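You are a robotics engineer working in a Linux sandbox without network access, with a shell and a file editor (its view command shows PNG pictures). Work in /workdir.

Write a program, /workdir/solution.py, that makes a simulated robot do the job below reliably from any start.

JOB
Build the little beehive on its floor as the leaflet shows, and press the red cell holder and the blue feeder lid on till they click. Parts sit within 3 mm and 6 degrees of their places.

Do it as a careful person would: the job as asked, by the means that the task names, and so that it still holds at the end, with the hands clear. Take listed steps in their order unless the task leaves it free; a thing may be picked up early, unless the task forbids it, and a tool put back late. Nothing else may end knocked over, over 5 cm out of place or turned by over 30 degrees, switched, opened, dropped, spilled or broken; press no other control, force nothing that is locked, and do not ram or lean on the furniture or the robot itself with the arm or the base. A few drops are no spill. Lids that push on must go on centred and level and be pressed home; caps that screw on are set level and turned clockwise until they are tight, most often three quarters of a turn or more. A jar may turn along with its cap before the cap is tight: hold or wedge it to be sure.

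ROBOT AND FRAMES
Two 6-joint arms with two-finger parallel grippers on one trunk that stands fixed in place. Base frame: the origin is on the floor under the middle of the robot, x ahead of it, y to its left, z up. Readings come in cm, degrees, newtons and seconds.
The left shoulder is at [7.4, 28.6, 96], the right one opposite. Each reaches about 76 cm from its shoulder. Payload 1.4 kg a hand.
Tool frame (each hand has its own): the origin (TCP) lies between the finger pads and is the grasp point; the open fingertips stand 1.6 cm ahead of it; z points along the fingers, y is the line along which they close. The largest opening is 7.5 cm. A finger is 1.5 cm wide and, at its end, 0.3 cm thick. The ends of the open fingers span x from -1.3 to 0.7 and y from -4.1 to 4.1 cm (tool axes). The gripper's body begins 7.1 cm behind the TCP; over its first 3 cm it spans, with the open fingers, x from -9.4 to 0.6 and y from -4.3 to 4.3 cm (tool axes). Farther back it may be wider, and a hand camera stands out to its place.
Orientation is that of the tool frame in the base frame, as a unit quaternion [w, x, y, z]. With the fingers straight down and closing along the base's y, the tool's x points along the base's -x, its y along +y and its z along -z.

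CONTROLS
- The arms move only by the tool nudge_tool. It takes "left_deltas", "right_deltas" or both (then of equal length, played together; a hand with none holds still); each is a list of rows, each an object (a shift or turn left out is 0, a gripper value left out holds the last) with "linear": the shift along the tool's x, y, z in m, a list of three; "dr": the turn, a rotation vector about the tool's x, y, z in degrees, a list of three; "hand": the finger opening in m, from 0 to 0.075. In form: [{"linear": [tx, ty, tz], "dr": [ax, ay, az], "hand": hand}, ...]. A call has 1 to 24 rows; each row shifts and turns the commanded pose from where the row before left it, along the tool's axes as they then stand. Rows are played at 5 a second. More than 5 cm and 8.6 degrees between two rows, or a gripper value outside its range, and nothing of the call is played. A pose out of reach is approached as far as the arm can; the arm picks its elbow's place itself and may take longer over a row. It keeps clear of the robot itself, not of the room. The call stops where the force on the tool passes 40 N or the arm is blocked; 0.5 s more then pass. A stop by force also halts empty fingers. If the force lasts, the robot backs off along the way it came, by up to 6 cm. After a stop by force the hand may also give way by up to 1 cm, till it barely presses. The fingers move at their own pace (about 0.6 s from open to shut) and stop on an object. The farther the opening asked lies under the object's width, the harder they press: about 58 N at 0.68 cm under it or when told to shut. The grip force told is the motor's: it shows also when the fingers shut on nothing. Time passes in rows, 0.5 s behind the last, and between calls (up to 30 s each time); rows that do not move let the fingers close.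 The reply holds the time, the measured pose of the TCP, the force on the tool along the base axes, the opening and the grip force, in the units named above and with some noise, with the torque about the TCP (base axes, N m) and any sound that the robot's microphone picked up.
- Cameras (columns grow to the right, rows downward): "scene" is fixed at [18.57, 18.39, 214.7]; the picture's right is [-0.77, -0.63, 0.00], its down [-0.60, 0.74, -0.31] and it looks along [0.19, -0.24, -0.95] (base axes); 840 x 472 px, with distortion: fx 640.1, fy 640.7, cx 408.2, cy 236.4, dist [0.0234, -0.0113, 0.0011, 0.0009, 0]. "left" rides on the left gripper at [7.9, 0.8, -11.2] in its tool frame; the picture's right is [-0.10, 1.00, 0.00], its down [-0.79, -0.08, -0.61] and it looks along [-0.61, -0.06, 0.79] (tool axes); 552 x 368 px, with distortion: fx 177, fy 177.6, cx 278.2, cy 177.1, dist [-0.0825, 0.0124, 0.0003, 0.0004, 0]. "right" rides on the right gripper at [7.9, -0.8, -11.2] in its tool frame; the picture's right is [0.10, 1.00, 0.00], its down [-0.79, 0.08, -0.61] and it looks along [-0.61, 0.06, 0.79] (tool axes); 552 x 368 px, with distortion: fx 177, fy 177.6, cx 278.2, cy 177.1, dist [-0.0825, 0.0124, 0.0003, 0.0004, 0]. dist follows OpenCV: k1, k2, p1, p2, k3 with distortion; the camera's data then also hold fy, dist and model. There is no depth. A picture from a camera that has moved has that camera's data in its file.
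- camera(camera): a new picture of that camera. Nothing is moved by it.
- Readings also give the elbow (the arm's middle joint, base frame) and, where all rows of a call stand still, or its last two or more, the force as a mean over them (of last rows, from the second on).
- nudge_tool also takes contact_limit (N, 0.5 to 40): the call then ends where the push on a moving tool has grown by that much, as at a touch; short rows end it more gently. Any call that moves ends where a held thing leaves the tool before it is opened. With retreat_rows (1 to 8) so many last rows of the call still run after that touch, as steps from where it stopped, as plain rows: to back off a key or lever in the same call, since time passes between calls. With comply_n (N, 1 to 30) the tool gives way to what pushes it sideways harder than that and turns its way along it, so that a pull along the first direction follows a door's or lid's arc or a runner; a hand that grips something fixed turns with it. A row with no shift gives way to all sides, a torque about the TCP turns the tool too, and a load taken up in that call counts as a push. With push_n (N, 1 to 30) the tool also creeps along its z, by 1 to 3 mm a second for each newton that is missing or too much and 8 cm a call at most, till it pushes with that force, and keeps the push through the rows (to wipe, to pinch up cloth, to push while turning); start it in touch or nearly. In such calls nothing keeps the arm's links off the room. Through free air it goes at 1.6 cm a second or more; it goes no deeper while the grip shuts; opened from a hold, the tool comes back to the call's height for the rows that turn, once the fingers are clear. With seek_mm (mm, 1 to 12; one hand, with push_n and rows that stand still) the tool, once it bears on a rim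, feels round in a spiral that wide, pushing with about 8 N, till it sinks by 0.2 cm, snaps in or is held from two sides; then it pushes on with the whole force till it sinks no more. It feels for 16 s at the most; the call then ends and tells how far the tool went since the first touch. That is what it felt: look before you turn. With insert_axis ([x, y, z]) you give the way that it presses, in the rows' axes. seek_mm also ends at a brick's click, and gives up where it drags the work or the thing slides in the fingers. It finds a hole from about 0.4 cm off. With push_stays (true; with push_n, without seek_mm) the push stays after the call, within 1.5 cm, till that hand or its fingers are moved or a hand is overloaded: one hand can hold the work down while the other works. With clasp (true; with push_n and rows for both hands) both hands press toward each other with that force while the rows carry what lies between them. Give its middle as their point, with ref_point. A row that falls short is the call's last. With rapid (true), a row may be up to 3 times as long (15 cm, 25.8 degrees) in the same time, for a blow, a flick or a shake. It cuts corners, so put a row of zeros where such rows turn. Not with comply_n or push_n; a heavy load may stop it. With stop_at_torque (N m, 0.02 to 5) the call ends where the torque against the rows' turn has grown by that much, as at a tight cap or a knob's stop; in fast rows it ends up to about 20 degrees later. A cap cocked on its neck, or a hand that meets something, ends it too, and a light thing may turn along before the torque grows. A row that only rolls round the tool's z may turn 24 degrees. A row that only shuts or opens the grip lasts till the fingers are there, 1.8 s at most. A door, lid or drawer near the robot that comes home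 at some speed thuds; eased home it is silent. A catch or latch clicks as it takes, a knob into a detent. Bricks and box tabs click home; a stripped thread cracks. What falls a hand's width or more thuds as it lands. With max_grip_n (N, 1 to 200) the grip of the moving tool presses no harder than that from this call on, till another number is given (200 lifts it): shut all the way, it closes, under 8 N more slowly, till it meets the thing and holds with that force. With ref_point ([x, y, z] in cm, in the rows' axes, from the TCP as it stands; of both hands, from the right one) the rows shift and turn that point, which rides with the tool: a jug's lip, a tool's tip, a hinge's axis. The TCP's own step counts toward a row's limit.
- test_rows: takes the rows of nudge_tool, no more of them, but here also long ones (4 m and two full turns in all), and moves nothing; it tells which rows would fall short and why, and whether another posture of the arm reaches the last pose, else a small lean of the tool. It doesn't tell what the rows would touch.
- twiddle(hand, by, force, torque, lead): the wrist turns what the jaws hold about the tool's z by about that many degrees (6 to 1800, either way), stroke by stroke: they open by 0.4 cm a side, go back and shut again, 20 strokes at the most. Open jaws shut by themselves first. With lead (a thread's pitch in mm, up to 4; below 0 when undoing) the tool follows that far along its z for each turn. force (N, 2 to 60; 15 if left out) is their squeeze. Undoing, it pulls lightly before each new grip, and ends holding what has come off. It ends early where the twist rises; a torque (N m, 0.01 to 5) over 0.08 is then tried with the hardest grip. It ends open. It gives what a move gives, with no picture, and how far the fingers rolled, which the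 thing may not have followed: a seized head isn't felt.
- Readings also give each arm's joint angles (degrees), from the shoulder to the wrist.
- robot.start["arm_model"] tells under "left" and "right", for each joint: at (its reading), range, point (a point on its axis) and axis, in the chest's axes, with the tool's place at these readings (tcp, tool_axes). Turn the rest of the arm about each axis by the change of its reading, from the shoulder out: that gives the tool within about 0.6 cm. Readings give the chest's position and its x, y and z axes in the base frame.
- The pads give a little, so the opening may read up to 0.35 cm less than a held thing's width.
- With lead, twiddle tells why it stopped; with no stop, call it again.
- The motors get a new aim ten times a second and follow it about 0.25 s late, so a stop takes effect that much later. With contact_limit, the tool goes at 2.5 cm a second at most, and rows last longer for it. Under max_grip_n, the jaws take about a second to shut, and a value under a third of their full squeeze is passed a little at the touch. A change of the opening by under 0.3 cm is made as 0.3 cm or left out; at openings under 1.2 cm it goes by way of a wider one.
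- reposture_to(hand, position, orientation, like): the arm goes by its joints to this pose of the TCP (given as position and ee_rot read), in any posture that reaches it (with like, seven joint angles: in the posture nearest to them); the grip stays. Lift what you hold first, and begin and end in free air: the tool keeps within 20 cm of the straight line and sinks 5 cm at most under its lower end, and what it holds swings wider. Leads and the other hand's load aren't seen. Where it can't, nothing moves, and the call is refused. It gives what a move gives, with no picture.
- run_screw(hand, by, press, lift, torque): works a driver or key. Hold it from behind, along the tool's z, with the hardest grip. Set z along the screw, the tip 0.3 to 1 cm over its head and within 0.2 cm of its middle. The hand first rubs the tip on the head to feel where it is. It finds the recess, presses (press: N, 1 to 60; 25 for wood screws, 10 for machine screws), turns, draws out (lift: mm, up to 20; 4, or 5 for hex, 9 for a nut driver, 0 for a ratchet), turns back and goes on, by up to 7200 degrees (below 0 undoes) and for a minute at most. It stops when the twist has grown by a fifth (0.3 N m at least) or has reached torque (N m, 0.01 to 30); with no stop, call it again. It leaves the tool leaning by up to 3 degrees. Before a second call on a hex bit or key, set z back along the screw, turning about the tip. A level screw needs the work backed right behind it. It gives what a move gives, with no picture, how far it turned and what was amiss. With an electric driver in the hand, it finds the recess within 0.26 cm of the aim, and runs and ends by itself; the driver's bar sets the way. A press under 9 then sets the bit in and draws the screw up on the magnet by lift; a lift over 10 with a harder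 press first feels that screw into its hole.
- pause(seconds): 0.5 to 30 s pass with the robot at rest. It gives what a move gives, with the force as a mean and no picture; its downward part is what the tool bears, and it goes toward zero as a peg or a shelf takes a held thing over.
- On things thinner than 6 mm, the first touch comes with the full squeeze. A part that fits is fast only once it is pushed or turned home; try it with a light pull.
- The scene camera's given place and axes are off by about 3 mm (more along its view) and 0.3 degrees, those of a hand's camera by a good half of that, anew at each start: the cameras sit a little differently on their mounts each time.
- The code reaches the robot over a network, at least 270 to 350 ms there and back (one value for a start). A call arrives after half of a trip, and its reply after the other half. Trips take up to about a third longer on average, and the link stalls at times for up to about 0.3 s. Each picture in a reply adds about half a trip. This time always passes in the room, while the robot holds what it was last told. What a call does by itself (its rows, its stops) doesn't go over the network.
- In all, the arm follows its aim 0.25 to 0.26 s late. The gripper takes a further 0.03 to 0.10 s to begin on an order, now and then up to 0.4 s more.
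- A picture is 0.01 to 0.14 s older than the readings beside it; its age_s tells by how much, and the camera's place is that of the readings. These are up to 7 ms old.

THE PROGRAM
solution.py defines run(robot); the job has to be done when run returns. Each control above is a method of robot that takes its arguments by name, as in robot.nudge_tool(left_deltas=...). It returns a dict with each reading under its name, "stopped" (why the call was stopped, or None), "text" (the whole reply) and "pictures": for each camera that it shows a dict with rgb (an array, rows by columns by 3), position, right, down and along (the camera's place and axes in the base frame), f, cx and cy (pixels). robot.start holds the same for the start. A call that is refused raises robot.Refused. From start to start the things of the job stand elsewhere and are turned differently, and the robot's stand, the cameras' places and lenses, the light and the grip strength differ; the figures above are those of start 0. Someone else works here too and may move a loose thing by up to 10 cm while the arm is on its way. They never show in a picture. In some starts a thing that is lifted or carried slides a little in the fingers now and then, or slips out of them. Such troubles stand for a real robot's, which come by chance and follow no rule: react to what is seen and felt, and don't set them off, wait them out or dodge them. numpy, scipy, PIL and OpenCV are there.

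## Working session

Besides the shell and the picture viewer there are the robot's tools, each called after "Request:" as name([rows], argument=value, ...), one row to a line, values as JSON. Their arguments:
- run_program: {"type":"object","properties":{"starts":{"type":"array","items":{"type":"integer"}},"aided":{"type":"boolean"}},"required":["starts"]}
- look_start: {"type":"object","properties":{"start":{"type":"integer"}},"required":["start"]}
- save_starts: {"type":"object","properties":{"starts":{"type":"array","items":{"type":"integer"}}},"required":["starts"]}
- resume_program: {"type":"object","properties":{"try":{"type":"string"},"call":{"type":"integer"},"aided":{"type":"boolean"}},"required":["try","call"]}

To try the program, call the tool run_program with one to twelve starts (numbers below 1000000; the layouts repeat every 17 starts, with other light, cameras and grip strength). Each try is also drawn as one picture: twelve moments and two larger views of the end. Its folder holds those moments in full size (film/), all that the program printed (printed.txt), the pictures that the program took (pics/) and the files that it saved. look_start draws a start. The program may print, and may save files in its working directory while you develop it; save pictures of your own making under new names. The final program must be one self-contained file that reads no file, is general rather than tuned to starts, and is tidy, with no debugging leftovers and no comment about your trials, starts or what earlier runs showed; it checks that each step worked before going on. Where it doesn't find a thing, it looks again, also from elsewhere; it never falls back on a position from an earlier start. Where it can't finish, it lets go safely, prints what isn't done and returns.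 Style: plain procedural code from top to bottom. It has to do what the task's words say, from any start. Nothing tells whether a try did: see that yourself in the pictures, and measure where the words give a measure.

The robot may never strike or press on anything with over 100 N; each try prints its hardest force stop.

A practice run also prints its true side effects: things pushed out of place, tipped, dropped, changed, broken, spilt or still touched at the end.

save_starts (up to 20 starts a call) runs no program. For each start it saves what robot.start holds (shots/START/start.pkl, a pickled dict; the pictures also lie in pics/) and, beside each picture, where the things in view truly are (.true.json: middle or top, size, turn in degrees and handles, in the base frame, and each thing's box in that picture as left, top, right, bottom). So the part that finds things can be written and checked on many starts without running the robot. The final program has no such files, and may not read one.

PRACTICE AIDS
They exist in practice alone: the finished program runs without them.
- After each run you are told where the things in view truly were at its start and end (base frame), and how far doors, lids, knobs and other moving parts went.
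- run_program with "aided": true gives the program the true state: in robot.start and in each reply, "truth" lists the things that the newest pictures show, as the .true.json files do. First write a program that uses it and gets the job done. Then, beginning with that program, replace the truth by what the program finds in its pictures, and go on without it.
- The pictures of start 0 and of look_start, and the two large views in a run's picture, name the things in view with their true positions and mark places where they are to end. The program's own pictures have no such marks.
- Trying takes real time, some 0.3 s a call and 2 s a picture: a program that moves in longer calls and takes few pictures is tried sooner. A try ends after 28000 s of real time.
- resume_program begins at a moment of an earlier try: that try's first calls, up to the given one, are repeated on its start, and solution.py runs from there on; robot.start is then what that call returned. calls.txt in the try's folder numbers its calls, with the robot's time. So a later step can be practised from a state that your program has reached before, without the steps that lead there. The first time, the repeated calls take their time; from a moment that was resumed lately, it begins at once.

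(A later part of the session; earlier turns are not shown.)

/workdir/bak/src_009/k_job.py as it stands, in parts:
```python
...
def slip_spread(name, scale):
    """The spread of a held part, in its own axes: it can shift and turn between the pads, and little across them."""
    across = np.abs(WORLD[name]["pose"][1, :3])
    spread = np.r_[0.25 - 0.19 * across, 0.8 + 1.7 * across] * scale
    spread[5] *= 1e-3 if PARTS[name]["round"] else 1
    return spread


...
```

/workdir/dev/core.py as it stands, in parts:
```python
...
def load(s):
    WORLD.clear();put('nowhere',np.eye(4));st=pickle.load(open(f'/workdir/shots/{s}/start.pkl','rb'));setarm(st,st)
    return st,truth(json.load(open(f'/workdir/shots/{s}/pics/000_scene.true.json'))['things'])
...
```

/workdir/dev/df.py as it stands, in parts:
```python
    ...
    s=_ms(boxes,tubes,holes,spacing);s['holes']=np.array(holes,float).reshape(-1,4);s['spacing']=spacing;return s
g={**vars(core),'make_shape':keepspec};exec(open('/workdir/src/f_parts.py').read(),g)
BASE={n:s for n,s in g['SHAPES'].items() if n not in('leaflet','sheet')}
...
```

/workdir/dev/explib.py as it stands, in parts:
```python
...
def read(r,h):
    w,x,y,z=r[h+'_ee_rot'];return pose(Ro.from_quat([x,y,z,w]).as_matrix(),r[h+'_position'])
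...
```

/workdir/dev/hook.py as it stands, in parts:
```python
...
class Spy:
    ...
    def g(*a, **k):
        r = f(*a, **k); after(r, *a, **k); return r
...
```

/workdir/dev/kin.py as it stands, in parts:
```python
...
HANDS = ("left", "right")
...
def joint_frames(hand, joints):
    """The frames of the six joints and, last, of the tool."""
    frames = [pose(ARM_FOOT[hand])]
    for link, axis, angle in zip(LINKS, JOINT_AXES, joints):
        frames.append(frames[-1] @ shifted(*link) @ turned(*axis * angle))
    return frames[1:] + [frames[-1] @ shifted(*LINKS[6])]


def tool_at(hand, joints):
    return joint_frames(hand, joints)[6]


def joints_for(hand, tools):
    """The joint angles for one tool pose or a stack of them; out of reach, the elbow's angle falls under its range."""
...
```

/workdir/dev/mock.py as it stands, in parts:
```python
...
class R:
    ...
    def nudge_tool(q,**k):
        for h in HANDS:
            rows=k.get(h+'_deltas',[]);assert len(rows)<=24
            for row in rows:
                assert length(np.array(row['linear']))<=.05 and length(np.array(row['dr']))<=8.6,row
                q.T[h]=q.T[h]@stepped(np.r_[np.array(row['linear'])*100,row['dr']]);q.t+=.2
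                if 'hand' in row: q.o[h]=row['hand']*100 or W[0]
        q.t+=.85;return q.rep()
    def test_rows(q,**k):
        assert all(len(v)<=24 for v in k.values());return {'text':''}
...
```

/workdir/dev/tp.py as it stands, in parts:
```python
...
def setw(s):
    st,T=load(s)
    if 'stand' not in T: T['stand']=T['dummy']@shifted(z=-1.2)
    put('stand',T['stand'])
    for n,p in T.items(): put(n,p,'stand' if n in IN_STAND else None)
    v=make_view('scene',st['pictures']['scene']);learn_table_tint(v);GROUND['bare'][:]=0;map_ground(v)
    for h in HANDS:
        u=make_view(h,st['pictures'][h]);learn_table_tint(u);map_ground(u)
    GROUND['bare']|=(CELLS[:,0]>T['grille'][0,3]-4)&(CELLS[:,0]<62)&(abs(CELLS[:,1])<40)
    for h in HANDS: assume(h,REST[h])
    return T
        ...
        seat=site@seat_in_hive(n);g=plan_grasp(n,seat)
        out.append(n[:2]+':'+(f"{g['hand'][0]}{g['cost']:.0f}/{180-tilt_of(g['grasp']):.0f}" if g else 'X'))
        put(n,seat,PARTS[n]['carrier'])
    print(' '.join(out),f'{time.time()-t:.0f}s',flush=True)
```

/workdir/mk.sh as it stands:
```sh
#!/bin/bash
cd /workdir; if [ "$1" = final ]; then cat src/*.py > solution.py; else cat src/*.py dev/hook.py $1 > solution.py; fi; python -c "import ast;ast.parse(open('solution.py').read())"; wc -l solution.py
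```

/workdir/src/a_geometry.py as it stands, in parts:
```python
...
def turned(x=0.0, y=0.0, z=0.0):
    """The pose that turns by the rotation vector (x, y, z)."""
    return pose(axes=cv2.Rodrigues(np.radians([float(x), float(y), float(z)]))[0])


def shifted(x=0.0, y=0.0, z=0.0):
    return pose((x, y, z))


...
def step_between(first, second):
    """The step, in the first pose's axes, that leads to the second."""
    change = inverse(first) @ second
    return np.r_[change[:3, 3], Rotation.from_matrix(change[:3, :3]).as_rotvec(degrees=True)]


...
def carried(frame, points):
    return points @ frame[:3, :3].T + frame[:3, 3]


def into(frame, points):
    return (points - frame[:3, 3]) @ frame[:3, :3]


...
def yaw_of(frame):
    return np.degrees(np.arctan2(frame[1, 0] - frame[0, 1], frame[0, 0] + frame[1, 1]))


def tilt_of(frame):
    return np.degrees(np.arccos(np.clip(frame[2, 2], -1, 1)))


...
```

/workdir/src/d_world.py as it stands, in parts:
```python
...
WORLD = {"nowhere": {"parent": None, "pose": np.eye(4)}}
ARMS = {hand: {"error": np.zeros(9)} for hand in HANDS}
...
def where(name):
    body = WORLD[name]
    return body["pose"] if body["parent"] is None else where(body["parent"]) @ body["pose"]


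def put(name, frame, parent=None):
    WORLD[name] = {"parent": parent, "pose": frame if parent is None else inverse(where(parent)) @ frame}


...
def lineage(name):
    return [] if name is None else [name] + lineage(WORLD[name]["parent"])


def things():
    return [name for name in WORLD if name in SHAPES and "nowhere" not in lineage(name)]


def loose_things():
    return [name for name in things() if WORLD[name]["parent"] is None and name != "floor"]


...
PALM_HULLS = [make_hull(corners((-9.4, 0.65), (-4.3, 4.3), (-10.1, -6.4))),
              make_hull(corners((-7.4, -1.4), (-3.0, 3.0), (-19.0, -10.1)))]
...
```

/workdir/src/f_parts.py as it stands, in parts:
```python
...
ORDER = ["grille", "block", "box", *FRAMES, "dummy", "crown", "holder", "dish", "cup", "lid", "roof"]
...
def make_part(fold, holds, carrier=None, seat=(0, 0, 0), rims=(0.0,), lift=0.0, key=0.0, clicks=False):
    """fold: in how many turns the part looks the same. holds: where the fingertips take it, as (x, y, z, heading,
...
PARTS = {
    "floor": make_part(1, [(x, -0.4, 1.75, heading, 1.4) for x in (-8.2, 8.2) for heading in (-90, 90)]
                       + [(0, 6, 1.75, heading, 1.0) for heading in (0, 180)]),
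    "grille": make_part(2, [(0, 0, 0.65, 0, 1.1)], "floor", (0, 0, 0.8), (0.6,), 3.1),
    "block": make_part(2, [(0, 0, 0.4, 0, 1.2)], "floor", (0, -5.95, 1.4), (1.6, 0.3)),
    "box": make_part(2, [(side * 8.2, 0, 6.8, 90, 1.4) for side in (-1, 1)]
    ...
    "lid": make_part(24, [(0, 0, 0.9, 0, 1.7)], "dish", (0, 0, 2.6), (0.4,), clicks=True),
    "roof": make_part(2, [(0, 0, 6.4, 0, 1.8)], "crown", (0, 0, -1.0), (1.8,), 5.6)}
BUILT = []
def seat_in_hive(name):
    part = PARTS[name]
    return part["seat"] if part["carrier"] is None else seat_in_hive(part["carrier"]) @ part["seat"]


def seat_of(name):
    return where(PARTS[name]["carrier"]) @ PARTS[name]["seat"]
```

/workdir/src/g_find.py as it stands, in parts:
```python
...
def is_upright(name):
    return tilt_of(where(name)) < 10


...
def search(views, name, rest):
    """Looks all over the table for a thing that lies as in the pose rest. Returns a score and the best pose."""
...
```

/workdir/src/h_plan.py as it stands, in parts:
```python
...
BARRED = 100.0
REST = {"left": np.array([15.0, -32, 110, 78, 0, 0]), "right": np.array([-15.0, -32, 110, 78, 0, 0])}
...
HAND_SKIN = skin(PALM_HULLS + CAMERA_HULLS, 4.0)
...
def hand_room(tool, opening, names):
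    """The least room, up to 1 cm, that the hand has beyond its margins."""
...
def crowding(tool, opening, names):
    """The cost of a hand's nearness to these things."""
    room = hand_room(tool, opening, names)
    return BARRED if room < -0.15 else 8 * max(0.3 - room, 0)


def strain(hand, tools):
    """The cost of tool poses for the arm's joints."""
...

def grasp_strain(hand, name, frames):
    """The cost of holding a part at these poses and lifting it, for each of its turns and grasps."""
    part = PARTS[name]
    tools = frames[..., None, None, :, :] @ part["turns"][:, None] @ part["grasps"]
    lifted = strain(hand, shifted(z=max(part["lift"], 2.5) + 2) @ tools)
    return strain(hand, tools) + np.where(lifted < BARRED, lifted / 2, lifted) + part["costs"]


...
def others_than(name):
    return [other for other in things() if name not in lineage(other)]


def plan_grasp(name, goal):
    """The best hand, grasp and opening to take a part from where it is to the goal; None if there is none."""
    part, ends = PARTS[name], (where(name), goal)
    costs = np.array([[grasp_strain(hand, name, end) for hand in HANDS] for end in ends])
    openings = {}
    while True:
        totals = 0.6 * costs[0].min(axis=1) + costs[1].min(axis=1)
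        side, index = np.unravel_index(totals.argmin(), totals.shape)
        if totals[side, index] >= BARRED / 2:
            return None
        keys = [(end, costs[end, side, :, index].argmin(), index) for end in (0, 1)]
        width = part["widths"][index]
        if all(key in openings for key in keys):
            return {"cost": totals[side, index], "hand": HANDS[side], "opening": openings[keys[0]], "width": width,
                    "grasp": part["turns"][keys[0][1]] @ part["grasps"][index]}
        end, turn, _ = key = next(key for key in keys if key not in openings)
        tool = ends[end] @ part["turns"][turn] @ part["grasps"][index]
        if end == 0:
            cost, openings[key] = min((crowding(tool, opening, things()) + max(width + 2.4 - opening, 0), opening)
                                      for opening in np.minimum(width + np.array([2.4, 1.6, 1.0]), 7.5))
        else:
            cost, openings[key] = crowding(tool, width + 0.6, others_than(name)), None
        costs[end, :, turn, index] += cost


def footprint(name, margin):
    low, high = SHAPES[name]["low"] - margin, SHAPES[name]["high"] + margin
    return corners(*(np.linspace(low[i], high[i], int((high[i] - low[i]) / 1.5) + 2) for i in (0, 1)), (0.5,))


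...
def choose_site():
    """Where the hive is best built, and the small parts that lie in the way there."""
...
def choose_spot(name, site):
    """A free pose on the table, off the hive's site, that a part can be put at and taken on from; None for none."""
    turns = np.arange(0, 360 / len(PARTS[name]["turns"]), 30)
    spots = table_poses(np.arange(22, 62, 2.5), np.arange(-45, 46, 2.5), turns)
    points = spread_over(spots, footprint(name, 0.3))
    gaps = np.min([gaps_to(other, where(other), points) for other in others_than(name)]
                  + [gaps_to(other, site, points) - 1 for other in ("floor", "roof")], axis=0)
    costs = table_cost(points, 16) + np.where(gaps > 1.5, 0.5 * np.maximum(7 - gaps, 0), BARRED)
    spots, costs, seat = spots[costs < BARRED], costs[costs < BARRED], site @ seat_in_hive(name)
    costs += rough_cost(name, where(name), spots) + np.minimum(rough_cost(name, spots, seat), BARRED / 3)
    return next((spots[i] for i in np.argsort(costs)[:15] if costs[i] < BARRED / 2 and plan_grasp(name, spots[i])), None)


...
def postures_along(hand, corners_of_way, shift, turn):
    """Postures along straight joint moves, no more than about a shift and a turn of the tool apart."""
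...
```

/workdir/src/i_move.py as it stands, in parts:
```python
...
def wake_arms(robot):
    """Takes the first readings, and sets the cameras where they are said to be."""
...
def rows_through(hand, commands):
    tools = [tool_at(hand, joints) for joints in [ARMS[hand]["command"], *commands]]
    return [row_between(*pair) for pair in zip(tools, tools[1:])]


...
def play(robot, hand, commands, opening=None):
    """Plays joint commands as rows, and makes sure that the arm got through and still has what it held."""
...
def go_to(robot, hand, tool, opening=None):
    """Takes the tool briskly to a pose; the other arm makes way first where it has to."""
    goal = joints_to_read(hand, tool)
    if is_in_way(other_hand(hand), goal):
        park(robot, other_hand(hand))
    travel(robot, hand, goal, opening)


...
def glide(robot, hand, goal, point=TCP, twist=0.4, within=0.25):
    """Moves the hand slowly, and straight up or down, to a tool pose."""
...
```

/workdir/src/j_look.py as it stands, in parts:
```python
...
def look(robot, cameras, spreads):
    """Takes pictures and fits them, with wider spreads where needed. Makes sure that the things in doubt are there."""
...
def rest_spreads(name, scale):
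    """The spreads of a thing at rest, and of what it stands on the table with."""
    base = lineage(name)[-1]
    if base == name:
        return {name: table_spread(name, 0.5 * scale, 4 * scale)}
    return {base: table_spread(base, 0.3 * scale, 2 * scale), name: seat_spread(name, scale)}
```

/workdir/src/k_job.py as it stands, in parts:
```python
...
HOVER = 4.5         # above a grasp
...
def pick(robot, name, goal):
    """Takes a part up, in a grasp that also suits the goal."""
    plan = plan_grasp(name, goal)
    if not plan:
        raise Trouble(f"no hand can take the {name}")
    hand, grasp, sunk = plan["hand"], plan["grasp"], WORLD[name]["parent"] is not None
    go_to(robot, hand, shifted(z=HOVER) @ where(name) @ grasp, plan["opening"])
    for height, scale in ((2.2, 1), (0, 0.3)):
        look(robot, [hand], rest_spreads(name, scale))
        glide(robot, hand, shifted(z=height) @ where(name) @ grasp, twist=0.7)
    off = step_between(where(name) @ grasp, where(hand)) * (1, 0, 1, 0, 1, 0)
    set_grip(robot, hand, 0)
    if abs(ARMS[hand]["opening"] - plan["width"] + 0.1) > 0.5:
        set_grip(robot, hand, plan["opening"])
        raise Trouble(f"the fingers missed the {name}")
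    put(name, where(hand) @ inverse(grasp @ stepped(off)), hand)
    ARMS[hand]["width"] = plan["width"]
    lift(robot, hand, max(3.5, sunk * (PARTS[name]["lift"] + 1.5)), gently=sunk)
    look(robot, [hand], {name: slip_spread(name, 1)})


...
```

```bash
cd /workdir && python - <<'EOF'
def sub(f,a,b,n=1):
    s=open(f).read(); assert s.count(a)>=1,(f,a); open(f,'w').write(s.replace(a,b) if n==0 else s.replace(a,b,n))
sub('src/h_plan.py','''def plan_grasp(name, goal):
    """The best hand, grasp and opening to take a part from where it is to the goal; None if there is none."""
    part, ends = PARTS[name], (where(name), goal)
''','''def needed_skew(name):
    """By how much the closing fingers have to turn a part on the table, because no hand reaches it as it lies."""
    skews = np.arange(-45, 46, 5) if name in loose_things() and is_upright(name) else np.zeros(1)
    frames = where(name) @ np.array([turned(z=skew) for skew in skews])
    costs = np.min([grasp_strain(hand, name, frames).min(axis=(1, 2)) for hand in HANDS], axis=0)
    return skews[np.argmin(np.minimum(costs, BARRED) + np.abs(skews) / 3)]


def plan_grasp(name, goal):
    """The best hand, grasp and opening to take a part from where it is to the goal; None if there is none."""
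    part, skew = PARTS[name], needed_skew(name)
    ends = where(name) @ turned(z=skew), goal
''')
sub('src/h_plan.py','''"width": width,
                    "grasp": part["turns"]''','''"width": width,
                    "skew": skew, "grasp": part["turns"]''')
sub('src/h_plan.py','''np.minimum(width + np.array([2.4, 1.6, 1.0]), 7.5))''','''np.minimum(width + abs(skew) / 10 + np.array([2.4, 1.6, 1.0]), 7.5))''')
sub('src/f_parts.py','''make_part(2, [(0, 0, 6.4, 0, 1.8)]''','''make_part(2, [(x, 0, 6.4, 0, 1.8) for x in (0.5, 2)]''')
sub('src/k_job.py','''    go_to(robot, hand, shifted(z=HOVER) @ where(name) @ grasp, plan["opening"])
    for height, scale in ((2.2, 1), (0, 0.3)):
        look(robot, [hand], rest_spreads(name, scale))
        glide(robot, hand, shifted(z=height) @ where(name) @ grasp, twist=0.7)
    off = step_between(where(name) @ grasp, where(hand)) * (1, 0, 1, 0, 1, 0)
''','''    approach = turned(z=plan["skew"]) @ grasp
    go_to(robot, hand, shifted(z=HOVER) @ where(name) @ approach, plan["opening"])
    for height, scale in ((2.2, 1), (0, 0.3)):
        look(robot, [hand], rest_spreads(name, scale))
        glide(robot, hand, shifted(z=height) @ where(name) @ approach, twist=0.7)
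    off = step_between(where(name) @ approach, where(hand)) * (1, 0, 1, 0, 1, 0)
''')
sub('src/k_job.py','''gently=sunk)
    look(robot, [hand], {name: slip_spread(name, 1)})''','''gently=sunk)
    look(robot, [hand], {name: slip_spread(name, 1 + abs(plan["skew"]) / 20)})''')
sub('dev/tp.py','''        out.append(n[:2]''','''        if not g:
            p=choose_spot(n,site);out.append(f'[{n}->'+('None' if p is None else f'{p[0,3]:.0f},{p[1,3]:.0f},{yaw_of(p):.0f}]'))
            if p is not None: put(n,p);g=plan_grasp(n,seat)
        if g and g['skew']: out.append(f"skew{g['skew']},{g['opening']}")
        out.append(n[:2]''')
EOF
export OMP_NUM_THREADS=1 OPENBLAS_NUM_THREADS=1; cd dev; (python tp.py 8 9 10 2 > /tmp/a.txt &  python tp.py 11 15 7 1 > /tmp/b.txt; wait); cat /tmp/a.txt /tmp/b.txt
```

```text
8 site 44,-4,-90 3s grille->57,-22 block->57,-40 dish->54,35 holder->47,-40 floor r3 gr:r2/22 bl:r0/22 bo:r2/45 fr:r4/30 fr:r1/22 fr:r1/22 fr:r0/22 du:r3/15 cr:l2/30 ho:r0/15 di:l1/22 cu:r0/22 li:l1/22 skew-35,7.5 ro:l5/60 4s
9 site 44,-6,-75 4s grille->57,42 floor r0 gr:l1/30 [block->None bl:X bo:r0/8 fr:r4/22 fr:r1/15 fr:r1/15 fr:r0/15 du:r3/15 [crown->32,18,0] cr:r2/22 [holder->None ho:X di:r2/15 cu:r0/15 li:l1/22 ro:l2/38 8s
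10 site 36,-4,-90 4s grille->42,32 block->52,-18 dish->57,40 floor l1 gr:l1/15 [block->None bl:X bo:r0/22 fr:r5/15 fr:r1/8 fr:r1/8 fr:r0/8 du:r2/8 cr:l2/15 ho:r0/8 di:l1/22 cu:r2/15 li:l2/0 ro:l2/38 5s
2 site 38,-4,-30 5s grille->50,12 block->50,-20 dish->44,35 cup->27,-40 holder->57,-20 floor r1 gr:l1/15 bl:r5/22 bo:r0/15 fr:r4/15 fr:r1/15 fr:r1/15 fr:r0/15 du:r3/15 cr:l1/22 ho:r1/15 di:l1/15 cu:r3/7 li:l2/0 ro:l4/52 6s
11 site 50,-14,-45 3s grille->57,25 block->37,-45 holder->60,-32 floor r1 gr:l2/45 bl:r1/15 bo:r2/45 fr:r3/22 fr:r1/22 fr:r1/22 fr:r0/30 du:r3/30 cr:r1/30 ho:r1/22 di:r1/15 cu:r3/38 li:l5/38 [roof->None ro:X 5s
15 site 46,-4,-90 3s grille->57,32 block->37,12 holder->40,38 floor r2 gr:l1/30 bl:l1/22 bo:r1/38 fr:r4/30 fr:r1/30 fr:r1/22 fr:r0/22 du:r3/22 cr:l2/38 ho:l3/30 di:r3/23 cu:r2/38 li:l1/22 skew35,6.3 ro:l7/60 4s
7 site 42,-10,-60 3s grille->30,-42 block->37,-45 cup->32,-32 holder->34,-28 floor r0 gr:r0/15 bl:r0/7 bo:r1/30 fr:r3/15 fr:r0/15 fr:r1/15 fr:r0/15 du:r2/15 cr:r1/15 ho:r1/8 di:r2/8 cu:r3/8 li:l3/22 ro:l3/45 4s
1 site 42,-6,-90 3s grille->54,38 dish->57,2 holder->52,-38 floor r2 gr:l1/22 bl:l1/15 bo:r1/30 fr:r4/22 fr:r1/22 fr:r1/15 fr:r0/15 du:r2/15 cr:l3/30 ho:r0/8 di:l2/30 cu:r2/8 li:l1/22 ro:l2/45 4s
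```

```bash
cd /workdir/dev && export OMP_NUM_THREADS=1 OPENBLAS_NUM_THREADS=1 && cat > t.py <<'EOF'
from tp import *
for s,n in ((9,'block'),(9,'holder'),(10,'block'),(11,'roof')):
    T=setw(s);site,way=choose_site()
    for m in way: put(m,choose_spot(m,site))
    put('floor',site)
    for m in ORDER[:ORDER.index(n)]: put(m,site@seat_in_hive(m),PARTS[m]['carrier'])
    P=PARTS[n];sk=needed_skew(n);print(s,n,where(n)[:3,3],yaw_of(where(n)),'skew',sk)
    for lab,fr in (('start',where(n)@turned(z=sk)),('seat',site@seat_in_hive(n))):
      for h in HANDS:
        c=grasp_strain(h,n,fr);row=[]
        for i in range(c.shape[1]):
            best=None
            for t in np.argsort(c[:,i])[:8]:
                if c[t,i]<50:
                    tool=fr@P['turns'][t]@P['grasps'][i]
                    r=hand_room(tool,P['widths'][i]+(1 if lab=='start' else .6)+abs(sk)/10*(lab=='start'),things() if lab=='start' else others_than(n))
                    if best is None or r>best[1]: best=(c[t,i],r)
            if best: row.append(f'{180-tilt_of(P["grasps"][i]):.0f}:{best[0]:.0f}/{best[1]:.1f}')
        print('  ',lab,h,' '.join(row))
EOF
python t.py
```

```text
9 block [ 64.3 -10.5  74. ] -94.0 skew -10
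   start left 
   start right 52:6/-1.0 60:4/-3.0
   seat left 8:3/0.4 15:1/0.4 22:1/0.4 30:1/0.4 38:1/0.4 45:1/0.4 52:1/0.1 60:2/-1.6
   seat right 30:1/0.0 22:1/0.4 15:1/0.4 7:0/0.4 0:0/0.4 8:0/0.4 15:0/0.4 22:0/-0.1 30:0/-1.2 38:1/-1.3 45:1/-1.3 52:2/-1.3 60:3/-1.6
9 holder [ 28.3 -31.2  74. ] -65.0 skew 0
   start left 45:8/-1.0 52:8/-1.1 60:9/-2.3
   start right 30:4/-0.8 22:3/-1.0 15:2/-0.9 7:3/-0.8 0:5/-0.7
   seat left 30:12/0.3 30:3/0.3 38:2/0.3 45:3/0.3 52:5/0.3 60:9/-0.1
   seat right 30:4/0.3 22:3/0.3 15:2/0.3 7:1/0.3 0:1/0.3 8:0/0.3 15:0/0.3 22:0/0.3 30:1/0.3 38:2/0.3 45:3/0.3 52:5/0.3 60:7/0.3
10 block [ 52.  -17.5  74. ] 0.0 skew 0
   start left 60:7/-3.0
   start right 0:3/-1.6 8:0/-1.2 15:0/-1.0 22:0/-0.9 30:0/-1.0 38:0/-0.2 45:1/-0.1 52:2/-1.0 60:4/-3.0
   seat left 15:5/0.4 7:2/0.4 0:2/0.4 8:2/0.4 15:1/0.4 22:1/0.4 30:1/0.4 38:1/0.4 45:3/0.4 52:5/-0.5
   seat right 30:4/0.0 22:2/0.4 15:2/0.4 7:1/0.4 0:1/0.4 8:1/0.4 15:1/0.4 22:1/0.4 30:2/0.4 38:5/-0.1
11 roof [63.   7.5 74. ] -96.00000000000001 skew -20
   start left 
   start right 60:4/-0.5
   seat left 52:2/1.0 60:2/1.0 52:2/1.0 60:2/1.0
   seat right 30:2/1.0 22:2/1.0 38:2/1.0 45:2/1.0 52:2/1.0 60:3/1.0 30:2/1.0 22:2/1.0 38:2/1.0 45:2/1.0 52:2/1.0 60:3/1.0
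```

```bash
cd /workdir && python - <<'EOF'
s=open('src/h_plan.py').read()
a=s.index('def grasp_strain');b=s.index('def footprint')
s=s[:a]+'''def lifting_strain(hand, name, tools):
    """The cost of holding a part with these tool poses and of lifting it from there."""
    lifted = strain(hand, shifted(z=max(PARTS[name]["lift"], 2.5) + 2) @ tools)
    return strain(hand, tools) + np.where(lifted < BARRED, lifted / 2, lifted) + PARTS[name]["costs"]


def grasp_strain(hand, name, frames):
    """The cost of taking a part at these poses, for each of its turns and grasps."""
    return lifting_strain(hand, name, frames[..., None, None, :, :] @ PARTS[name]["turns"][:, None] @ PARTS[name]["grasps"])


def rough_cost(name, starts, goals):
    """The cost of taking a part from start to goal poses in one grasp, whatever stands in the way."""
    return np.min([(0.6 * grasp_strain(hand, name, starts).min(axis=-2) + grasp_strain(hand, name, goals).min(axis=-2))
                   .min(axis=-1) for hand in HANDS], axis=0)


def others_than(name):
    return [other for other in things() if name not in lineage(other)]


def skewed(grasps, skew):
    """The grasps, turned about the part's upright through the fingertips. The closing fingers turn the part along."""
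    out = turned(z=skew) @ grasps
    out[..., 3] += (grasps - out) @ (0, 0, 1.6, 1)
    return out


def plan_grasp(name, goal):
    """The best hand, grasp and opening to take a part from where it is to the goal; None if there is none."""
    part = PARTS[name]
    skews = (0, -15, 15, -30, 30, -45, 45) if name in loose_things() and is_upright(name) and not part["round"] else (0,)
    grasps = part["turns"][:, None] @ part["grasps"]
    tools = where(name) @ np.concatenate([skewed(grasps, skew) for skew in skews]), goal @ grasps
    skews = np.repeat(skews, len(grasps))
    costs = [np.array([lifting_strain(hand, name, end) for hand in HANDS]) for end in tools]
    costs[0] += ((skews != 0) * 4 + np.abs(skews) / 6)[:, None]
    openings = {}
    while True:
        totals = 0.6 * costs[0].min(axis=1) + costs[1].min(axis=1)
        side, index = np.unravel_index(totals.argmin(), totals.shape)
        if totals[side, index] >= BARRED / 2:
            return None
        keys = [(end, costs[end][side, :, index].argmin(), index) for end in (0, 1)]
        width, way = part["widths"][index], keys[0][1]
        if all(key in openings for key in keys):
            return {"cost": totals[side, index], "hand": HANDS[side], "opening": openings[keys[0]], "width": width,
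                    "grasp": grasps[way % len(grasps), index], "skew": skews[way]}
        end, way, _ = key = next(key for key in keys if key not in openings)
        tool = tools[end][way, index]
        if end == 0:
            wide = width + 2.4 + abs(skews[way]) / 10
            cost, openings[key] = min((crowding(tool, opening, things()) + wide - opening, opening)
                                      for opening in np.minimum(wide - np.array([0, 0.8, 1.4]), 7.5))
        else:
            cost, openings[key] = crowding(tool, width + 0.6, others_than(name)), None
        costs[end][:, way, index] += cost


def can_fetch(name, spot, site):
    """Whether a hand could take a part from this spot to its seat, with the hive at that site built up to it."""
    now = dict(WORLD)
    put("floor", site)
    for earlier in ORDER[len(BUILT):ORDER.index(name)]:
        put(earlier, seat_of(earlier), PARTS[earlier]["carrier"])
    put(name, spot)
    plan = plan_grasp(name, seat_of(name))
    WORLD.update(now)
    return plan is not None and plan["cost"] < 12


'''+s[b:]
s=s.replace('''    return next((spots[i] for i in np.argsort(costs)[:15] if costs[i] < BARRED / 2 and plan_grasp(name, spots[i])), None)''',
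'''    best = spots[np.argsort(costs)[:min(40, np.sum(costs < BARRED / 2))]]
    return next((spot for spot in best if plan_grasp(name, spot) and can_fetch(name, spot, site)), None)''')
open('src/h_plan.py','w').write(s)
s=open('src/k_job.py').read()
s=s.replace('approach = turned(z=plan["skew"]) @ grasp','approach = skewed(grasp, plan["skew"])')
open('src/k_job.py','w').write(s)
s=open('dev/tp.py').read()
s=s.replace("put(n,seat,PARTS[n]['carrier'])","put(n,seat,PARTS[n]['carrier']);BUILT.append(n)").replace("    st,T=load(s)\n","    st,T=load(s);BUILT.clear()\n")
open('dev/tp.py','w').write(s)
EOF
export OMP_NUM_THREADS=1 OPENBLAS_NUM_THREADS=1; cd dev; (python tp.py 8 9 10 2 > /tmp/a.txt &  python tp.py 11 15 7 1 > /tmp/b.txt; wait); cat /tmp/a.txt /tmp/b.txt
cat > t.py <<'EOF'
from tp import *
for s,n in ((9,'holder'),):
    T=setw(s);site,way=choose_site()
    for m in way: put(m,choose_spot(m,site))
    put('floor',site)
    for m in ORDER[:ORDER.index(n)]: put(m,site@seat_in_hive(m),PARTS[m]['carrier'])
    P=PARTS[n];print(where('stand')[:3,3],yaw_of(where('stand')),into(where('stand'),where(n)[:3,3]))
    for lab,fr in (('start',where(n)),):
      for h in HANDS:
        c=grasp_strain(h,n,fr);row=[]
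        for i in range(c.shape[1]):
            row=[]
            for t in np.argsort(c[:,i]):
                if c[t,i]<50:
                    tool=fr@P['turns'][t]@P['grasps'][i]
                    r=hand_room(tool,P['widths'][i]+1,things())
                    row.append(f'{joints_for(h,tool)[5]:.0f}:{c[t,i]:.0f}/{r:.1f}')
            print('  ',h,f'{180-tilt_of(P["grasps"][i]):.0f}',' '.join(row))
EOF
python t.py
```

```text
8 site 44,-4,-90 3s grille->57,-22 block->57,-40 dish->54,35 holder->47,-40 floor r3 gr:r2/22 bl:r0/22 bo:r2/45 fr:r4/30 fr:r1/22 fr:r1/22 fr:r0/22 du:r3/15 cr:l2/30 ho:r0/15 di:l1/22 cu:r0/22 li:l1/22 skew-45,7.5 ro:l11/45 4s
9 site 44,-6,-75 4s grille->57,42 floor r0 gr:l1/30 [block->None bl:X bo:r0/8 fr:r4/22 fr:r1/15 fr:r1/15 fr:r0/15 du:r3/15 skew-30,6.7 cr:r7/30 [holder->None ho:X di:r2/15 cu:r0/15 li:l1/22 ro:l2/38 10s
10 site 36,-4,-90 4s grille->42,32 block->52,-18 dish->57,40 floor l1 gr:l1/15 skew-45,7.5 bl:r11/15 bo:r0/22 fr:r5/15 fr:r1/8 fr:r1/8 fr:r0/8 du:r2/8 cr:l2/15 ho:r0/8 di:l1/22 cu:r2/15 li:l2/0 ro:l2/38 5s
2 site 38,-4,-30 5s grille->50,12 block->50,-20 dish->44,35 cup->27,-40 holder->57,-20 floor r1 gr:l1/15 bl:r5/22 bo:r0/15 fr:r4/15 fr:r1/15 fr:r1/15 fr:r0/15 du:r3/15 cr:l1/22 ho:r1/15 di:l1/15 cu:r3/7 li:l2/0 ro:l4/52 6s
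11 site 50,-14,-45 3s grille->57,25 block->37,-45 holder->60,-32 floor r1 gr:l2/45 bl:r1/15 bo:r2/45 fr:r3/22 fr:r1/22 fr:r1/22 fr:r0/30 du:r3/30 cr:r1/30 ho:r1/22 di:r1/15 cu:r3/38 li:l5/38 skew30,7.2 ro:l8/52 4s
15 site 46,-4,-90 3s grille->57,32 block->37,12 holder->40,38 floor r2 gr:l1/30 bl:l1/22 bo:r1/38 fr:r4/30 fr:r1/30 fr:r1/22 fr:r0/22 du:r3/22 cr:l2/38 ho:l3/30 di:r3/23 cu:r2/38 li:l1/22 skew45,7.5 ro:l11/52 4s
7 site 42,-10,-60 3s grille->30,-42 block->37,-45 cup->32,-32 holder->34,-28 floor r0 gr:r0/15 bl:r0/7 bo:r1/30 fr:r3/15 fr:r0/15 fr:r1/15 fr:r0/15 du:r2/15 cr:r1/15 ho:r1/8 di:r2/8 cu:r3/8 li:l3/22 ro:l3/45 5s
1 site 42,-6,-90 3s grille->54,38 dish->57,2 holder->52,-38 floor r2 gr:l1/22 bl:l1/15 bo:r1/30 fr:r4/22 fr:r1/22 fr:r1/15 fr:r0/15 du:r2/15 cr:l3/30 ho:r0/8 di:l2/30 cu:r2/8 li:l1/22 ro:l2/45 4s
[ 38.6 -29.9  74. ] -88.0 [  0.94 -10.34   0.  ]
   left 30 
   left 22 
   left 15 
   left 7 
   left 0 
   left 8 
   left 15 
   left 22 
   left 30 
   left 38 
   left 45 22:8/-1.0
   left 52 20:8/-1.1 34:10/-1.1
   left 60 17:9/-2.3 30:10/-2.3
   right 30 27:4/-1.2 18:4/-1.2 9:4/-1.3 1:4/-0.8 -16:4/-1.1 -7:4/-1.3 -24:4/-1.4 -33:4/-1.4 36:4/-1.4 -43:4/-1.4 46:5/-1.0 -54:7/-0.9 58:9/-0.7
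   right 22 30:3/-1.2 20:3/-1.2 10:3/-1.1 1:3/-1.0 -17:3/-1.2 -8:3/-1.0 -27:3/-1.2 -37:3/-1.4 40:3/-1.2 -48:4/-1.1 51:5/-0.9
   right 15 12:2/-1.2 1:2/-0.9 -9:2/-0.9 -19:2/-1.2 22:2/-1.0 -30:2/-1.0 33:2/-1.2 -41:3/-1.4 44:3/-0.9 -53:5/-1.2 56:6/-0.9
   right 7 1:2/-0.9 -10:2/-0.9 13:2/-0.9 -21:2/-0.9 24:2/-0.9 -33:3/-1.0 36:3/-0.8 -45:5/-0.9 48:5/-0.9
   right 0 2:5/-0.7 -11:5/-0.8 14:5/-0.8
   right 8 
   right 15 
   right 22 
   right 30 
   right 38 
   right 45 
   right 52 
   right 60 
```

```bash
cd /workdir && cat > dev/e9.py <<'EOF'
def run(robot):
    wake_arms(robot)
    out=[];rng=np.random.default_rng(1)
    for h in HANDS: robot.nudge_tool(**{h+'_deltas':[{}]})
    for h in HANDS:
        cm=postures_along(h,[ARMS[h]['command'],REST[h]],3,6);play(robot,h,cm)
    hand='right';n=0
    while n<420:
        if n%2: q=np.array([rng.uniform(-50,60),rng.uniform(-30,70),rng.uniform(128,172),0,rng.uniform(-45,45),rng.uniform(-110,110)])
        else: q=np.array([rng.uniform(50,95),rng.uniform(-20,75),rng.uniform(40,135),0,rng.uniform(-60,60),rng.uniform(-110,110)])
        q[3]=180-rng.uniform(-25,60)-q[1]-q[2];T=tool_at(hand,q)
        if abs(q[3])>86 or not 75<T[2,3]<100 or T[0,3]<20: continue
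        cm=np.linspace(ARMS[hand]['command'],q,25)[1:]
        r=robot.test_rows(right_deltas=rows_through(hand,cm));n+=1
        out.append((cm,r['text']))
    pickle.dump(out,open('map.pkl','wb'))
EOF
./mk.sh dev/e9.py
```

```text
1875 solution.py
```

Request:
run_program(starts=[9], aided=true)

```text
start 9: the program ran to its end; ended at 172 s after 424 calls; force stops 0; side effects: none; picture: runs/013_start9/film.png
truly, at the start (base frame, cm): hive floor middle [48.3, -5.9, 75.9], turned -80.0 degrees; floor grille middle [33.7, -0.9, 74.8], turned -87.0 degrees; entrance block middle [64.3, -10.5, 74.8], turned -94.0 degrees; brood box middle [56.3, -27.5, 78.9], turned 2.0 degrees; comb frame middle [38.4, -23.1, 79.0], turned -88.0 degrees; comb frame middle [38.5, -26.5, 79.0], turned -88.0 degrees; comb frame middle [38.7, -33.3, 79.0], turned -88.0 degrees; comb frame middle [38.8, -36.7, 79.0], turned -88.0 degrees; dummy board middle [38.6, -29.9, 79.0], turned -88.0 degrees; crown board middle [36.0, 15.3, 75.2], turned 6.0 degrees; feeder dish middle [29.9, -14.6, 75.5], turned -111.0 degrees; feeder cup middle [49.0, -38.3, 74.9], turned 155.0 degrees; hive roof middle [54.9, 20.6, 77.9], turned -89.0 degrees; queen cell holder middle [28.3, -31.2, 75.0], turned -65.0 degrees; feeder lid middle [37.6, 36.8, 74.9], turned 120.0 degrees; frame stand middle [38.6, -29.9, 78.1], turned -88.0 degrees
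truly, at the end (base frame, cm): hive floor middle [48.3, -5.9, 75.9], turned -80.0 degrees; floor grille middle [33.7, -0.9, 74.8], turned -87.0 degrees; entrance block middle [64.3, -10.5, 74.8], turned -94.0 degrees; brood box middle [56.3, -27.5, 78.9], turned 2.0 degrees; comb frame middle [38.4, -23.1, 79.0], turned -88.0 degrees; comb frame middle [38.5, -26.5, 79.0], turned -88.0 degrees; comb frame middle [38.7, -33.3, 79.0], turned -88.0 degrees; comb frame middle [38.8, -36.7, 79.0], turned -88.0 degrees; dummy board middle [38.6, -29.9, 79.0], turned -88.0 degrees; crown board middle [36.0, 15.3, 75.2], turned 6.0 degrees; feeder dish middle [29.9, -14.6, 75.5], turned -111.0 degrees; feeder cup middle [49.0, -38.3, 74.9], turned 155.0 degrees; hive roof middle [54.9, 20.6, 77.9], turned -89.0 degrees; queen cell holder middle [28.3, -31.2, 75.0], turned -65.0 degrees; feeder lid middle [37.6, 36.8, 74.9], turned 120.0 degrees; frame stand middle [38.6, -29.9, 78.1], turned -88.0 degrees
```

```bash
cd /workdir/dev && cat > t.py <<'EOF'
from core import *
import re,collections
M=pickle.load(open('/workdir/runs/013_start9/map.pkl','rb'))
c=collections.Counter(re.sub(r'[-\d.]+','#',t) for _,t in M)
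for k,v in c.most_common(12): print(v,k[:420])
for _,t in M[:6]: print(t)
EOF
python t.py
```

```text
357 every row is in reach
19 right hand would fall short: row # (row #: the arm would meet the robot's body; short by # cm and # degrees; no clear posture reaches the last pose from here; it does with the tool turned by [#, #, #] degrees about the base axes)
18 right hand would fall short: row #, # (row #: the arm would meet the robot's body; short by # cm and # degrees; no clear posture reaches the last pose from here; it does with the tool turned by [#, #, #] degrees about the base axes)
5 right hand would fall short: row #, #, # (row #: the arm would meet the robot's body; short by # cm and # degrees; no clear posture reaches the last pose from here)
5 right hand would fall short: row #, #, # (row #: the arm would meet the robot's body; short by # cm and # degrees; no clear posture reaches the last pose from here; it does with the tool turned by [#, #, #] degrees about the base axes)
3 right hand would fall short: row #, #, #, # (row #: the arm would meet the robot's body; short by # cm and # degrees; no clear posture reaches the last pose from here)
3 right hand would fall short: row #, # (row #: the arm would meet the robot's body; short by # cm and # degrees; no clear posture reaches the last pose from here)
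2 right hand would fall short: row #, #, #, #, # (row #: the arm would meet the robot's body; short by # cm and # degrees; no clear posture reaches the last pose from here; it does with the tool turned by [#, #, #] degrees about the base axes)
2 right hand would fall short: row #, # (row #: the arm would meet the other arm; short by # cm and # degrees; no clear posture reaches the last pose from here)
2 right hand would fall short: row #, #, #, # (row #: the arm would meet the robot's body; short by # cm and # degrees; no clear posture reaches the last pose from here; it does with the tool turned by [#, #, #] degrees about the base axes)
1 right hand would fall short: row #, #, #, # (row #: the arm would meet the other arm; short by # cm and # degrees; no clear posture reaches the last pose from here; it does with the tool turned by [#, #, #] degrees about the base axes)
1 right hand would fall short: row #, #, #, #, #, #, # (row #: the arm would meet the robot's body; short by # cm and # degrees; no clear posture reaches the last pose from here)
every row is in reach
every row is in reach
every row is in reach
every row is in reach
every row is in reach
every row is in reach
```

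```bash
cd /workdir/dev && cat > t.py <<'EOF'
from core import *
import re,collections
M=pickle.load(open('/workdir/runs/013_start9/map.pkl','rb'))
bad=[];good=[]
for cm,t in M:
    m=re.search(r'row (\d+)',t)
    if m:
        k=int(m.group(1))-1;good+=list(cm[:k])
        if 'body' in t: bad.append(cm[k])
    else: good+=list(cm)
bad=np.array(bad);good=np.array(good)
def feats(q):
    F=joint_frames('right',q);T=F[6];cam=carried(T,np.array([8.5,0,-12.]));body=carried(T,np.array([-9.,0,-8.]))
    return np.r_[q,T[:3,3],cam,F[2][:3,3]]
for q in bad[np.argsort(bad[:,0])]: print(np.round(feats(q)).astype(int))
print(good[:,2].max(),good[:,0].max())
for e in range(135,172,5): print(e,np.sum((good[:,2]>e)&(good[:,2]<e+5)),np.sum((bad[:,2]>e)&(bad[:,2]<e+5)))
for e in range(55,95,5): print('sw',e,np.sum((good[:,0]>e)&(good[:,0]<e+5)),np.sum((bad[:,0]>e)&(bad[:,0]<e+5)))
pickle.dump((good,bad),open('/tmp/gb.pkl','wb'))
EOF
python t.py
```

```text
[-48  -8 152  26  -4 102  25 -43  83  30 -38  95   5 -29 122]
[-39   5 152  -1 -20   8  30 -41  80  18 -35  87   9 -33 122]
[-38 -18 139  53 -18   8  22 -35  90  13 -31 101   1 -26 121]
[-33 -28 166  27 -39 -90  24 -33  83  15 -44  87  -3 -24 119]
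[-31  -7 155  17 -33 -37  26 -34  82  13 -39  87   5 -29 122]
[-24 -22 165   9  -4  -7  24 -37  81  11 -34  88  -1 -27 121]
[-24  13 150 -14  29 -14  28 -50  79  18 -41  85  13 -33 122]
[-22  -6 160  -8 -10 -39  30 -39  81  17 -42  86   5 -30 122]
[-21 -28 143  42  15  18  23 -40  91  14 -30  98  -4 -26 119]
[-14 -21 164  13   7 -11  23 -37  81  11 -34  89  -1 -28 121]
[-12  16 158 -29  28 -27  30 -45  78  18 -40  84  15 -32 121]
[-11 -17 163   3 -25 -34  28 -29  82  16 -37  86   1 -29 121]
[ -8   9 157   5 -24  14  24 -25  77  14 -26  87  12 -31 122]
[ -7 -19 139  54 -42 -21  23 -22  93  13 -31  99   0 -29 121]
[ -6   1 164 -15   3 -45  29 -36  78  17 -41  86   8 -30 122]
[ -5  24 160 -35 -41  11  31 -21  76  18 -26  81  19 -31 120]
[ -3  -3 155  28  38  64  21 -38  81  18 -24  85   6 -30 122]
[ -2  -3 143  57  44 100  21 -39  86  23 -25  88   7 -30 122]
[  5  28 152  12 -43  98  22 -14  78  27 -16  92  20 -29 119]
[ 15  -3 161   8  37   9  24 -35  80  12 -29  87   7 -30 122]
[ 29 -15 158  37  21 -55  21 -32  84  18 -37  98   2 -32 122]
[ 30  12 170 -34 -23 -58  25 -15  75  23 -29  80  13 -26 122]
[ 34 -21 163  15   5 -15  22 -22  81  12 -30  89   0 -34 121]
[ 43   4 156 -20 -32 -95  27  -3  83  34 -15  88   9 -27 122]
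[  45   21  172  -55   -6 -107   28  -11   78   31  -22   88   14  -22  121]
[ 47  34 138 -46 -16  68  29   8  80  17   1  85  18 -18 118]
[ 50  20 142 -16  16  71  30  -2  78  17  -1  84  13 -22 121]
[ 50  26 124  38  49  65  31 -16  81  18 -10  83  15 -20 120]
[ 51 -12 163  -1  27  82  25 -13  82  12  -8  87   4 -33 122]
[ 53  16 131  44  12 -92  26 -16  82  33 -17  95  12 -22 121]
[ 53  27 129   6 -42 -66  20   3  78  29  -9  80  14 -19 120]
[ 54  21 121  52  45  95  29 -14  83  18  -4  86  13 -21 121]
[  55   30  121   36   -8 -109   25   -6   76   35   -8   86   15  -18  119]
[ 56  31 114  48  49  79  30 -11  81  18  -4  83  15 -17 119]
[ 56  34 141 -49 -32 -39  23   8  77  27  -6  77  15 -16 118]
[ 61  36 113 -22 -11  48  26  19  84  16   8  87  14 -15 117]
[ 62  34 126 -36 -38 -95  24  17  84  35   8  87  14 -15 118]
[ 62  29 124 -29  -9  29  25  15  84  16   3  85  13 -17 119]
[ 62  42 104   7  11  83  28  14  77  16  14  85  15 -13 116]
[ 63  27 113  39  33  69  26  -3  81  13   0  87  12 -18 120]
[ 63  36 134  29  34 -26  24 -19  77  19 -21  90  14 -15 117]
[ 65  46  91   3  17  77  31  22  81  17  20  87  15 -11 114]
[ 66  31 127 -10   1 -17  23   5  75  20  -8  81  12 -16 119]
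[ 66  30 117  -3  39  40  31   7  81  17   3  82  12 -16 119]
[ 66  28 110  49  23 -53  27  -7  84  27 -10  98  12 -17 119]
[ 67  22 126  41  33 -58  27 -12  84  26 -14  99  11 -19 120]
[ 68  40 112  35  51  15  28  -7  79  15 -10  86  13 -13 116]
[ 70  30 132 -34  13 -67  28  10  82  29  -3  88  11 -16 119]
[ 70  53  95 -16 -12 -91  27  26  78  34  15  85  14  -8 112]
[ 71  39 106  11   6 -46  25  10  77  26  -1  86  12 -12 117]
[ 73  15 129  11  27 -62  27   0  86  25 -10  97   9 -21 121]
[ 76  20 129  19  43 -11  25  -5  84  15 -13  91   9 -20 121]
[ 76  16 129  28  42 -29  25  -7  86  18 -14  97   8 -21 121]
[ 77  55  75  -8  51  66  30  29  87  16  29  84  11  -7 111]
[ 78  29 110  12  12 -88  23  14  84  27   6  96   9 -15 119]
[ 79  54  79  26  26 -92  27  20  80  29  15  94  10  -7 112]
[ 79  22 126 -19  24  -9  22  12  86  15  -1  86   8 -18 121]
[ 80  33 107 -13  54  -2  28  15  89  16   6  87   9 -14 118]
[ 80  24 121  10  49 -42  27   3  88  19  -7  96   8 -17 120]
[ 84  39 108   8  55 -55  26   9  86  19   0  95   8 -12 117]
171.85168874672934 85.10598327111587
135 508 3
140 384 4
145 302 1
150 203 5
155 118 5
160 49 8
165 17 2
170 2 1
sw 55 219 2
sw 60 154 6
sw 65 97 6
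sw 70 53 4
sw 75 22 8
sw 80 7 1
sw 85 1 0
sw 90 0 0
```

```bash
cd /workdir/dev && cat > t.py <<'EOF'
from core import *
good,bad=pickle.load(open('/tmp/gb.pkl','rb'))
good=good[(good[:,0]>40)|(good[:,2]>125)]
key=np.array([(8.5,0,-12.),(-9,0,-8),(0,0,0),(-4.4,0,-16.6),(-4.4,0,-8)])
def F(q):
    fr=joint_frames('right',q);P=carried(fr[6],HAND_SKIN)
    cam=carried(fr[6],key[0]);pal=carried(fr[6],PALM_HULLS[0]['corners'])
    return np.r_[cam[0],pal[:,0].min(),fr[3][0,3],fr[4][0,3],fr[2][0,3],fr[2][1,3],q[0],cam[1],cam[2]]
G=np.array([F(q) for q in good]);B=np.array([F(q) for q in bad])
print('cam x, palm x, wrist x, yawj x, elbow x,y, swing, cam y z')
for b in B[np.argsort(B[:,6])]: print(np.round(b).astype(int),end=' ;')
print()
for k in range(4): print(k,np.round(np.percentile(G[:,k],[0,.3,1,3,10]),1))
EOF
python t.py
```

```text
cam x, palm x, wrist x, yawj x, elbow x,y, swing, cam y z
[ 30  13  18  19   5 -29 -48 -38  95] ;[ 18  21  21  24   9 -33 -39 -35  87] ;[ 13  16  20  21   1 -26 -38 -31 101] ;[ 15  15  15  16  -3 -24 -33 -44  87] ;[ 13  20  20  22   5 -29 -31 -39  87] ;[ 11  17  17  20  -1 -27 -24 -34  88] ;[ 18  24  25  29  13 -33 -24 -41  85] ;[ 17  23  20  24   5 -30 -22 -42  86] ;[ 14  17  19  22  -4 -26 -21 -30  98] ;[ 11  18  18  21  -1 -28 -14 -34  89] ;[ 18  26  24  28  15 -32 -12 -40  84] ;[ 16  20  19  22   1 -29 -11 -37  86] ;[ 14  20  24  25  12 -31  -8 -26  87] ;[ 13  19  24  24   0 -29  -7 -31  99] ;[ 17  22  20  24   8 -30  -6 -41  86] ;[ 18  25  23  27  19 -31  -5 -26  81] ;[ 18  17  23  23   6 -30  -3 -24  85] ;[ 23  18  27  25   7 -30  -2 -25  88] ;[ 27  18  27  25  20 -29   5 -16  92] ;[ 12  20  21  23   7 -30  15 -29  87] ;[ 18  15  19  19   2 -32  29 -37  98] ;[ 23  17  17  20  13 -26  30 -29  80] ;[ 12  15  16  19   0 -34  34 -30  89]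 ;[ 34  16  19  23   9 -27  43 -15  88] ;[ 31  15  14  18  14 -22  45 -22  88] ;[ 17  25  24  28  18 -18  47   1  85] ;[ 17  23  22  25  13 -22  50  -1  84] ;[ 18  23  26  25  15 -20  50 -10  83] ;[ 12  16  15  17   4 -33  51  -8  87] ;[ 33  15  22  22  12 -22  53 -17  95] ;[ 29  15  23  25  14 -19  53  -9  80] ;[ 18  21  25  23  13 -21  54  -4  86] ;[ 35  16  25  24  15 -18  55  -8  86] ;[ 18  23  25  24  15 -17  56  -4  83] ;[ 27  17  20  23  15 -16  56  -6  77] ;[ 16  21  23  26  14 -15  61   8  87] ;[ 35  16  21  23  14 -15  62   8  87] ;[ 16  19  21  24  13 -17  62   3  85] ;[ 16  22  24  25  15 -13  62  14  85] ;[ 13  20  21  22  12 -18  63   0  87] ;[ 19  16  19  18  14 -15  63 -21  90] ;[ 17  24  24  26  15 -11  65  20  87] ;[ 20  17  18  20  12 -16  66  -8  81] ;[ 17  22  20  21  12 -16  66   3  82] ;[ 27  16  20  20  12 -17  66 -10  98] ;[ 26  15  18  17  11 -19  67 -14  99] ;[ 15  19  19  19  13 -13  68 -10  86] ;[ 29  15  16  18  11 -16  70  -3  88] ;[34 16 20 22 14 -8 70 15 85] ;[ 26  15  18  19  12 -12  71  -1  86] ;[ 25  13  14  15   9 -21  73 -10  97] ;[ 15  14  13  13   9 -20  76 -13  91] ;[ 18  13  13  13   8 -21  76 -14  97] ;[16 21 16 18 11 -7 77 29 84] ;[ 27  10  13  14   9 -15  78   6  96] ;[29 13 15 15 10 -7 79 15 94] ;[ 15  13  12  13   8 -18  79  -1  86] ;[ 16  17  12  13   9 -14  80   6  87] ;[ 19  14  12  12   8 -17  80  -7  96] ;[ 19  12  10  10   8 -12  84   0  95] ;
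0 [ 6.4 10.8 12.2 13.2 15.4]
1 [ 9.5 13.9 15.5 17.2 19.8]
2 [ 9.8 13.  15.5 17.6 19.9]
3 [10.3 14.1 16.9 19.4 22.6]
```

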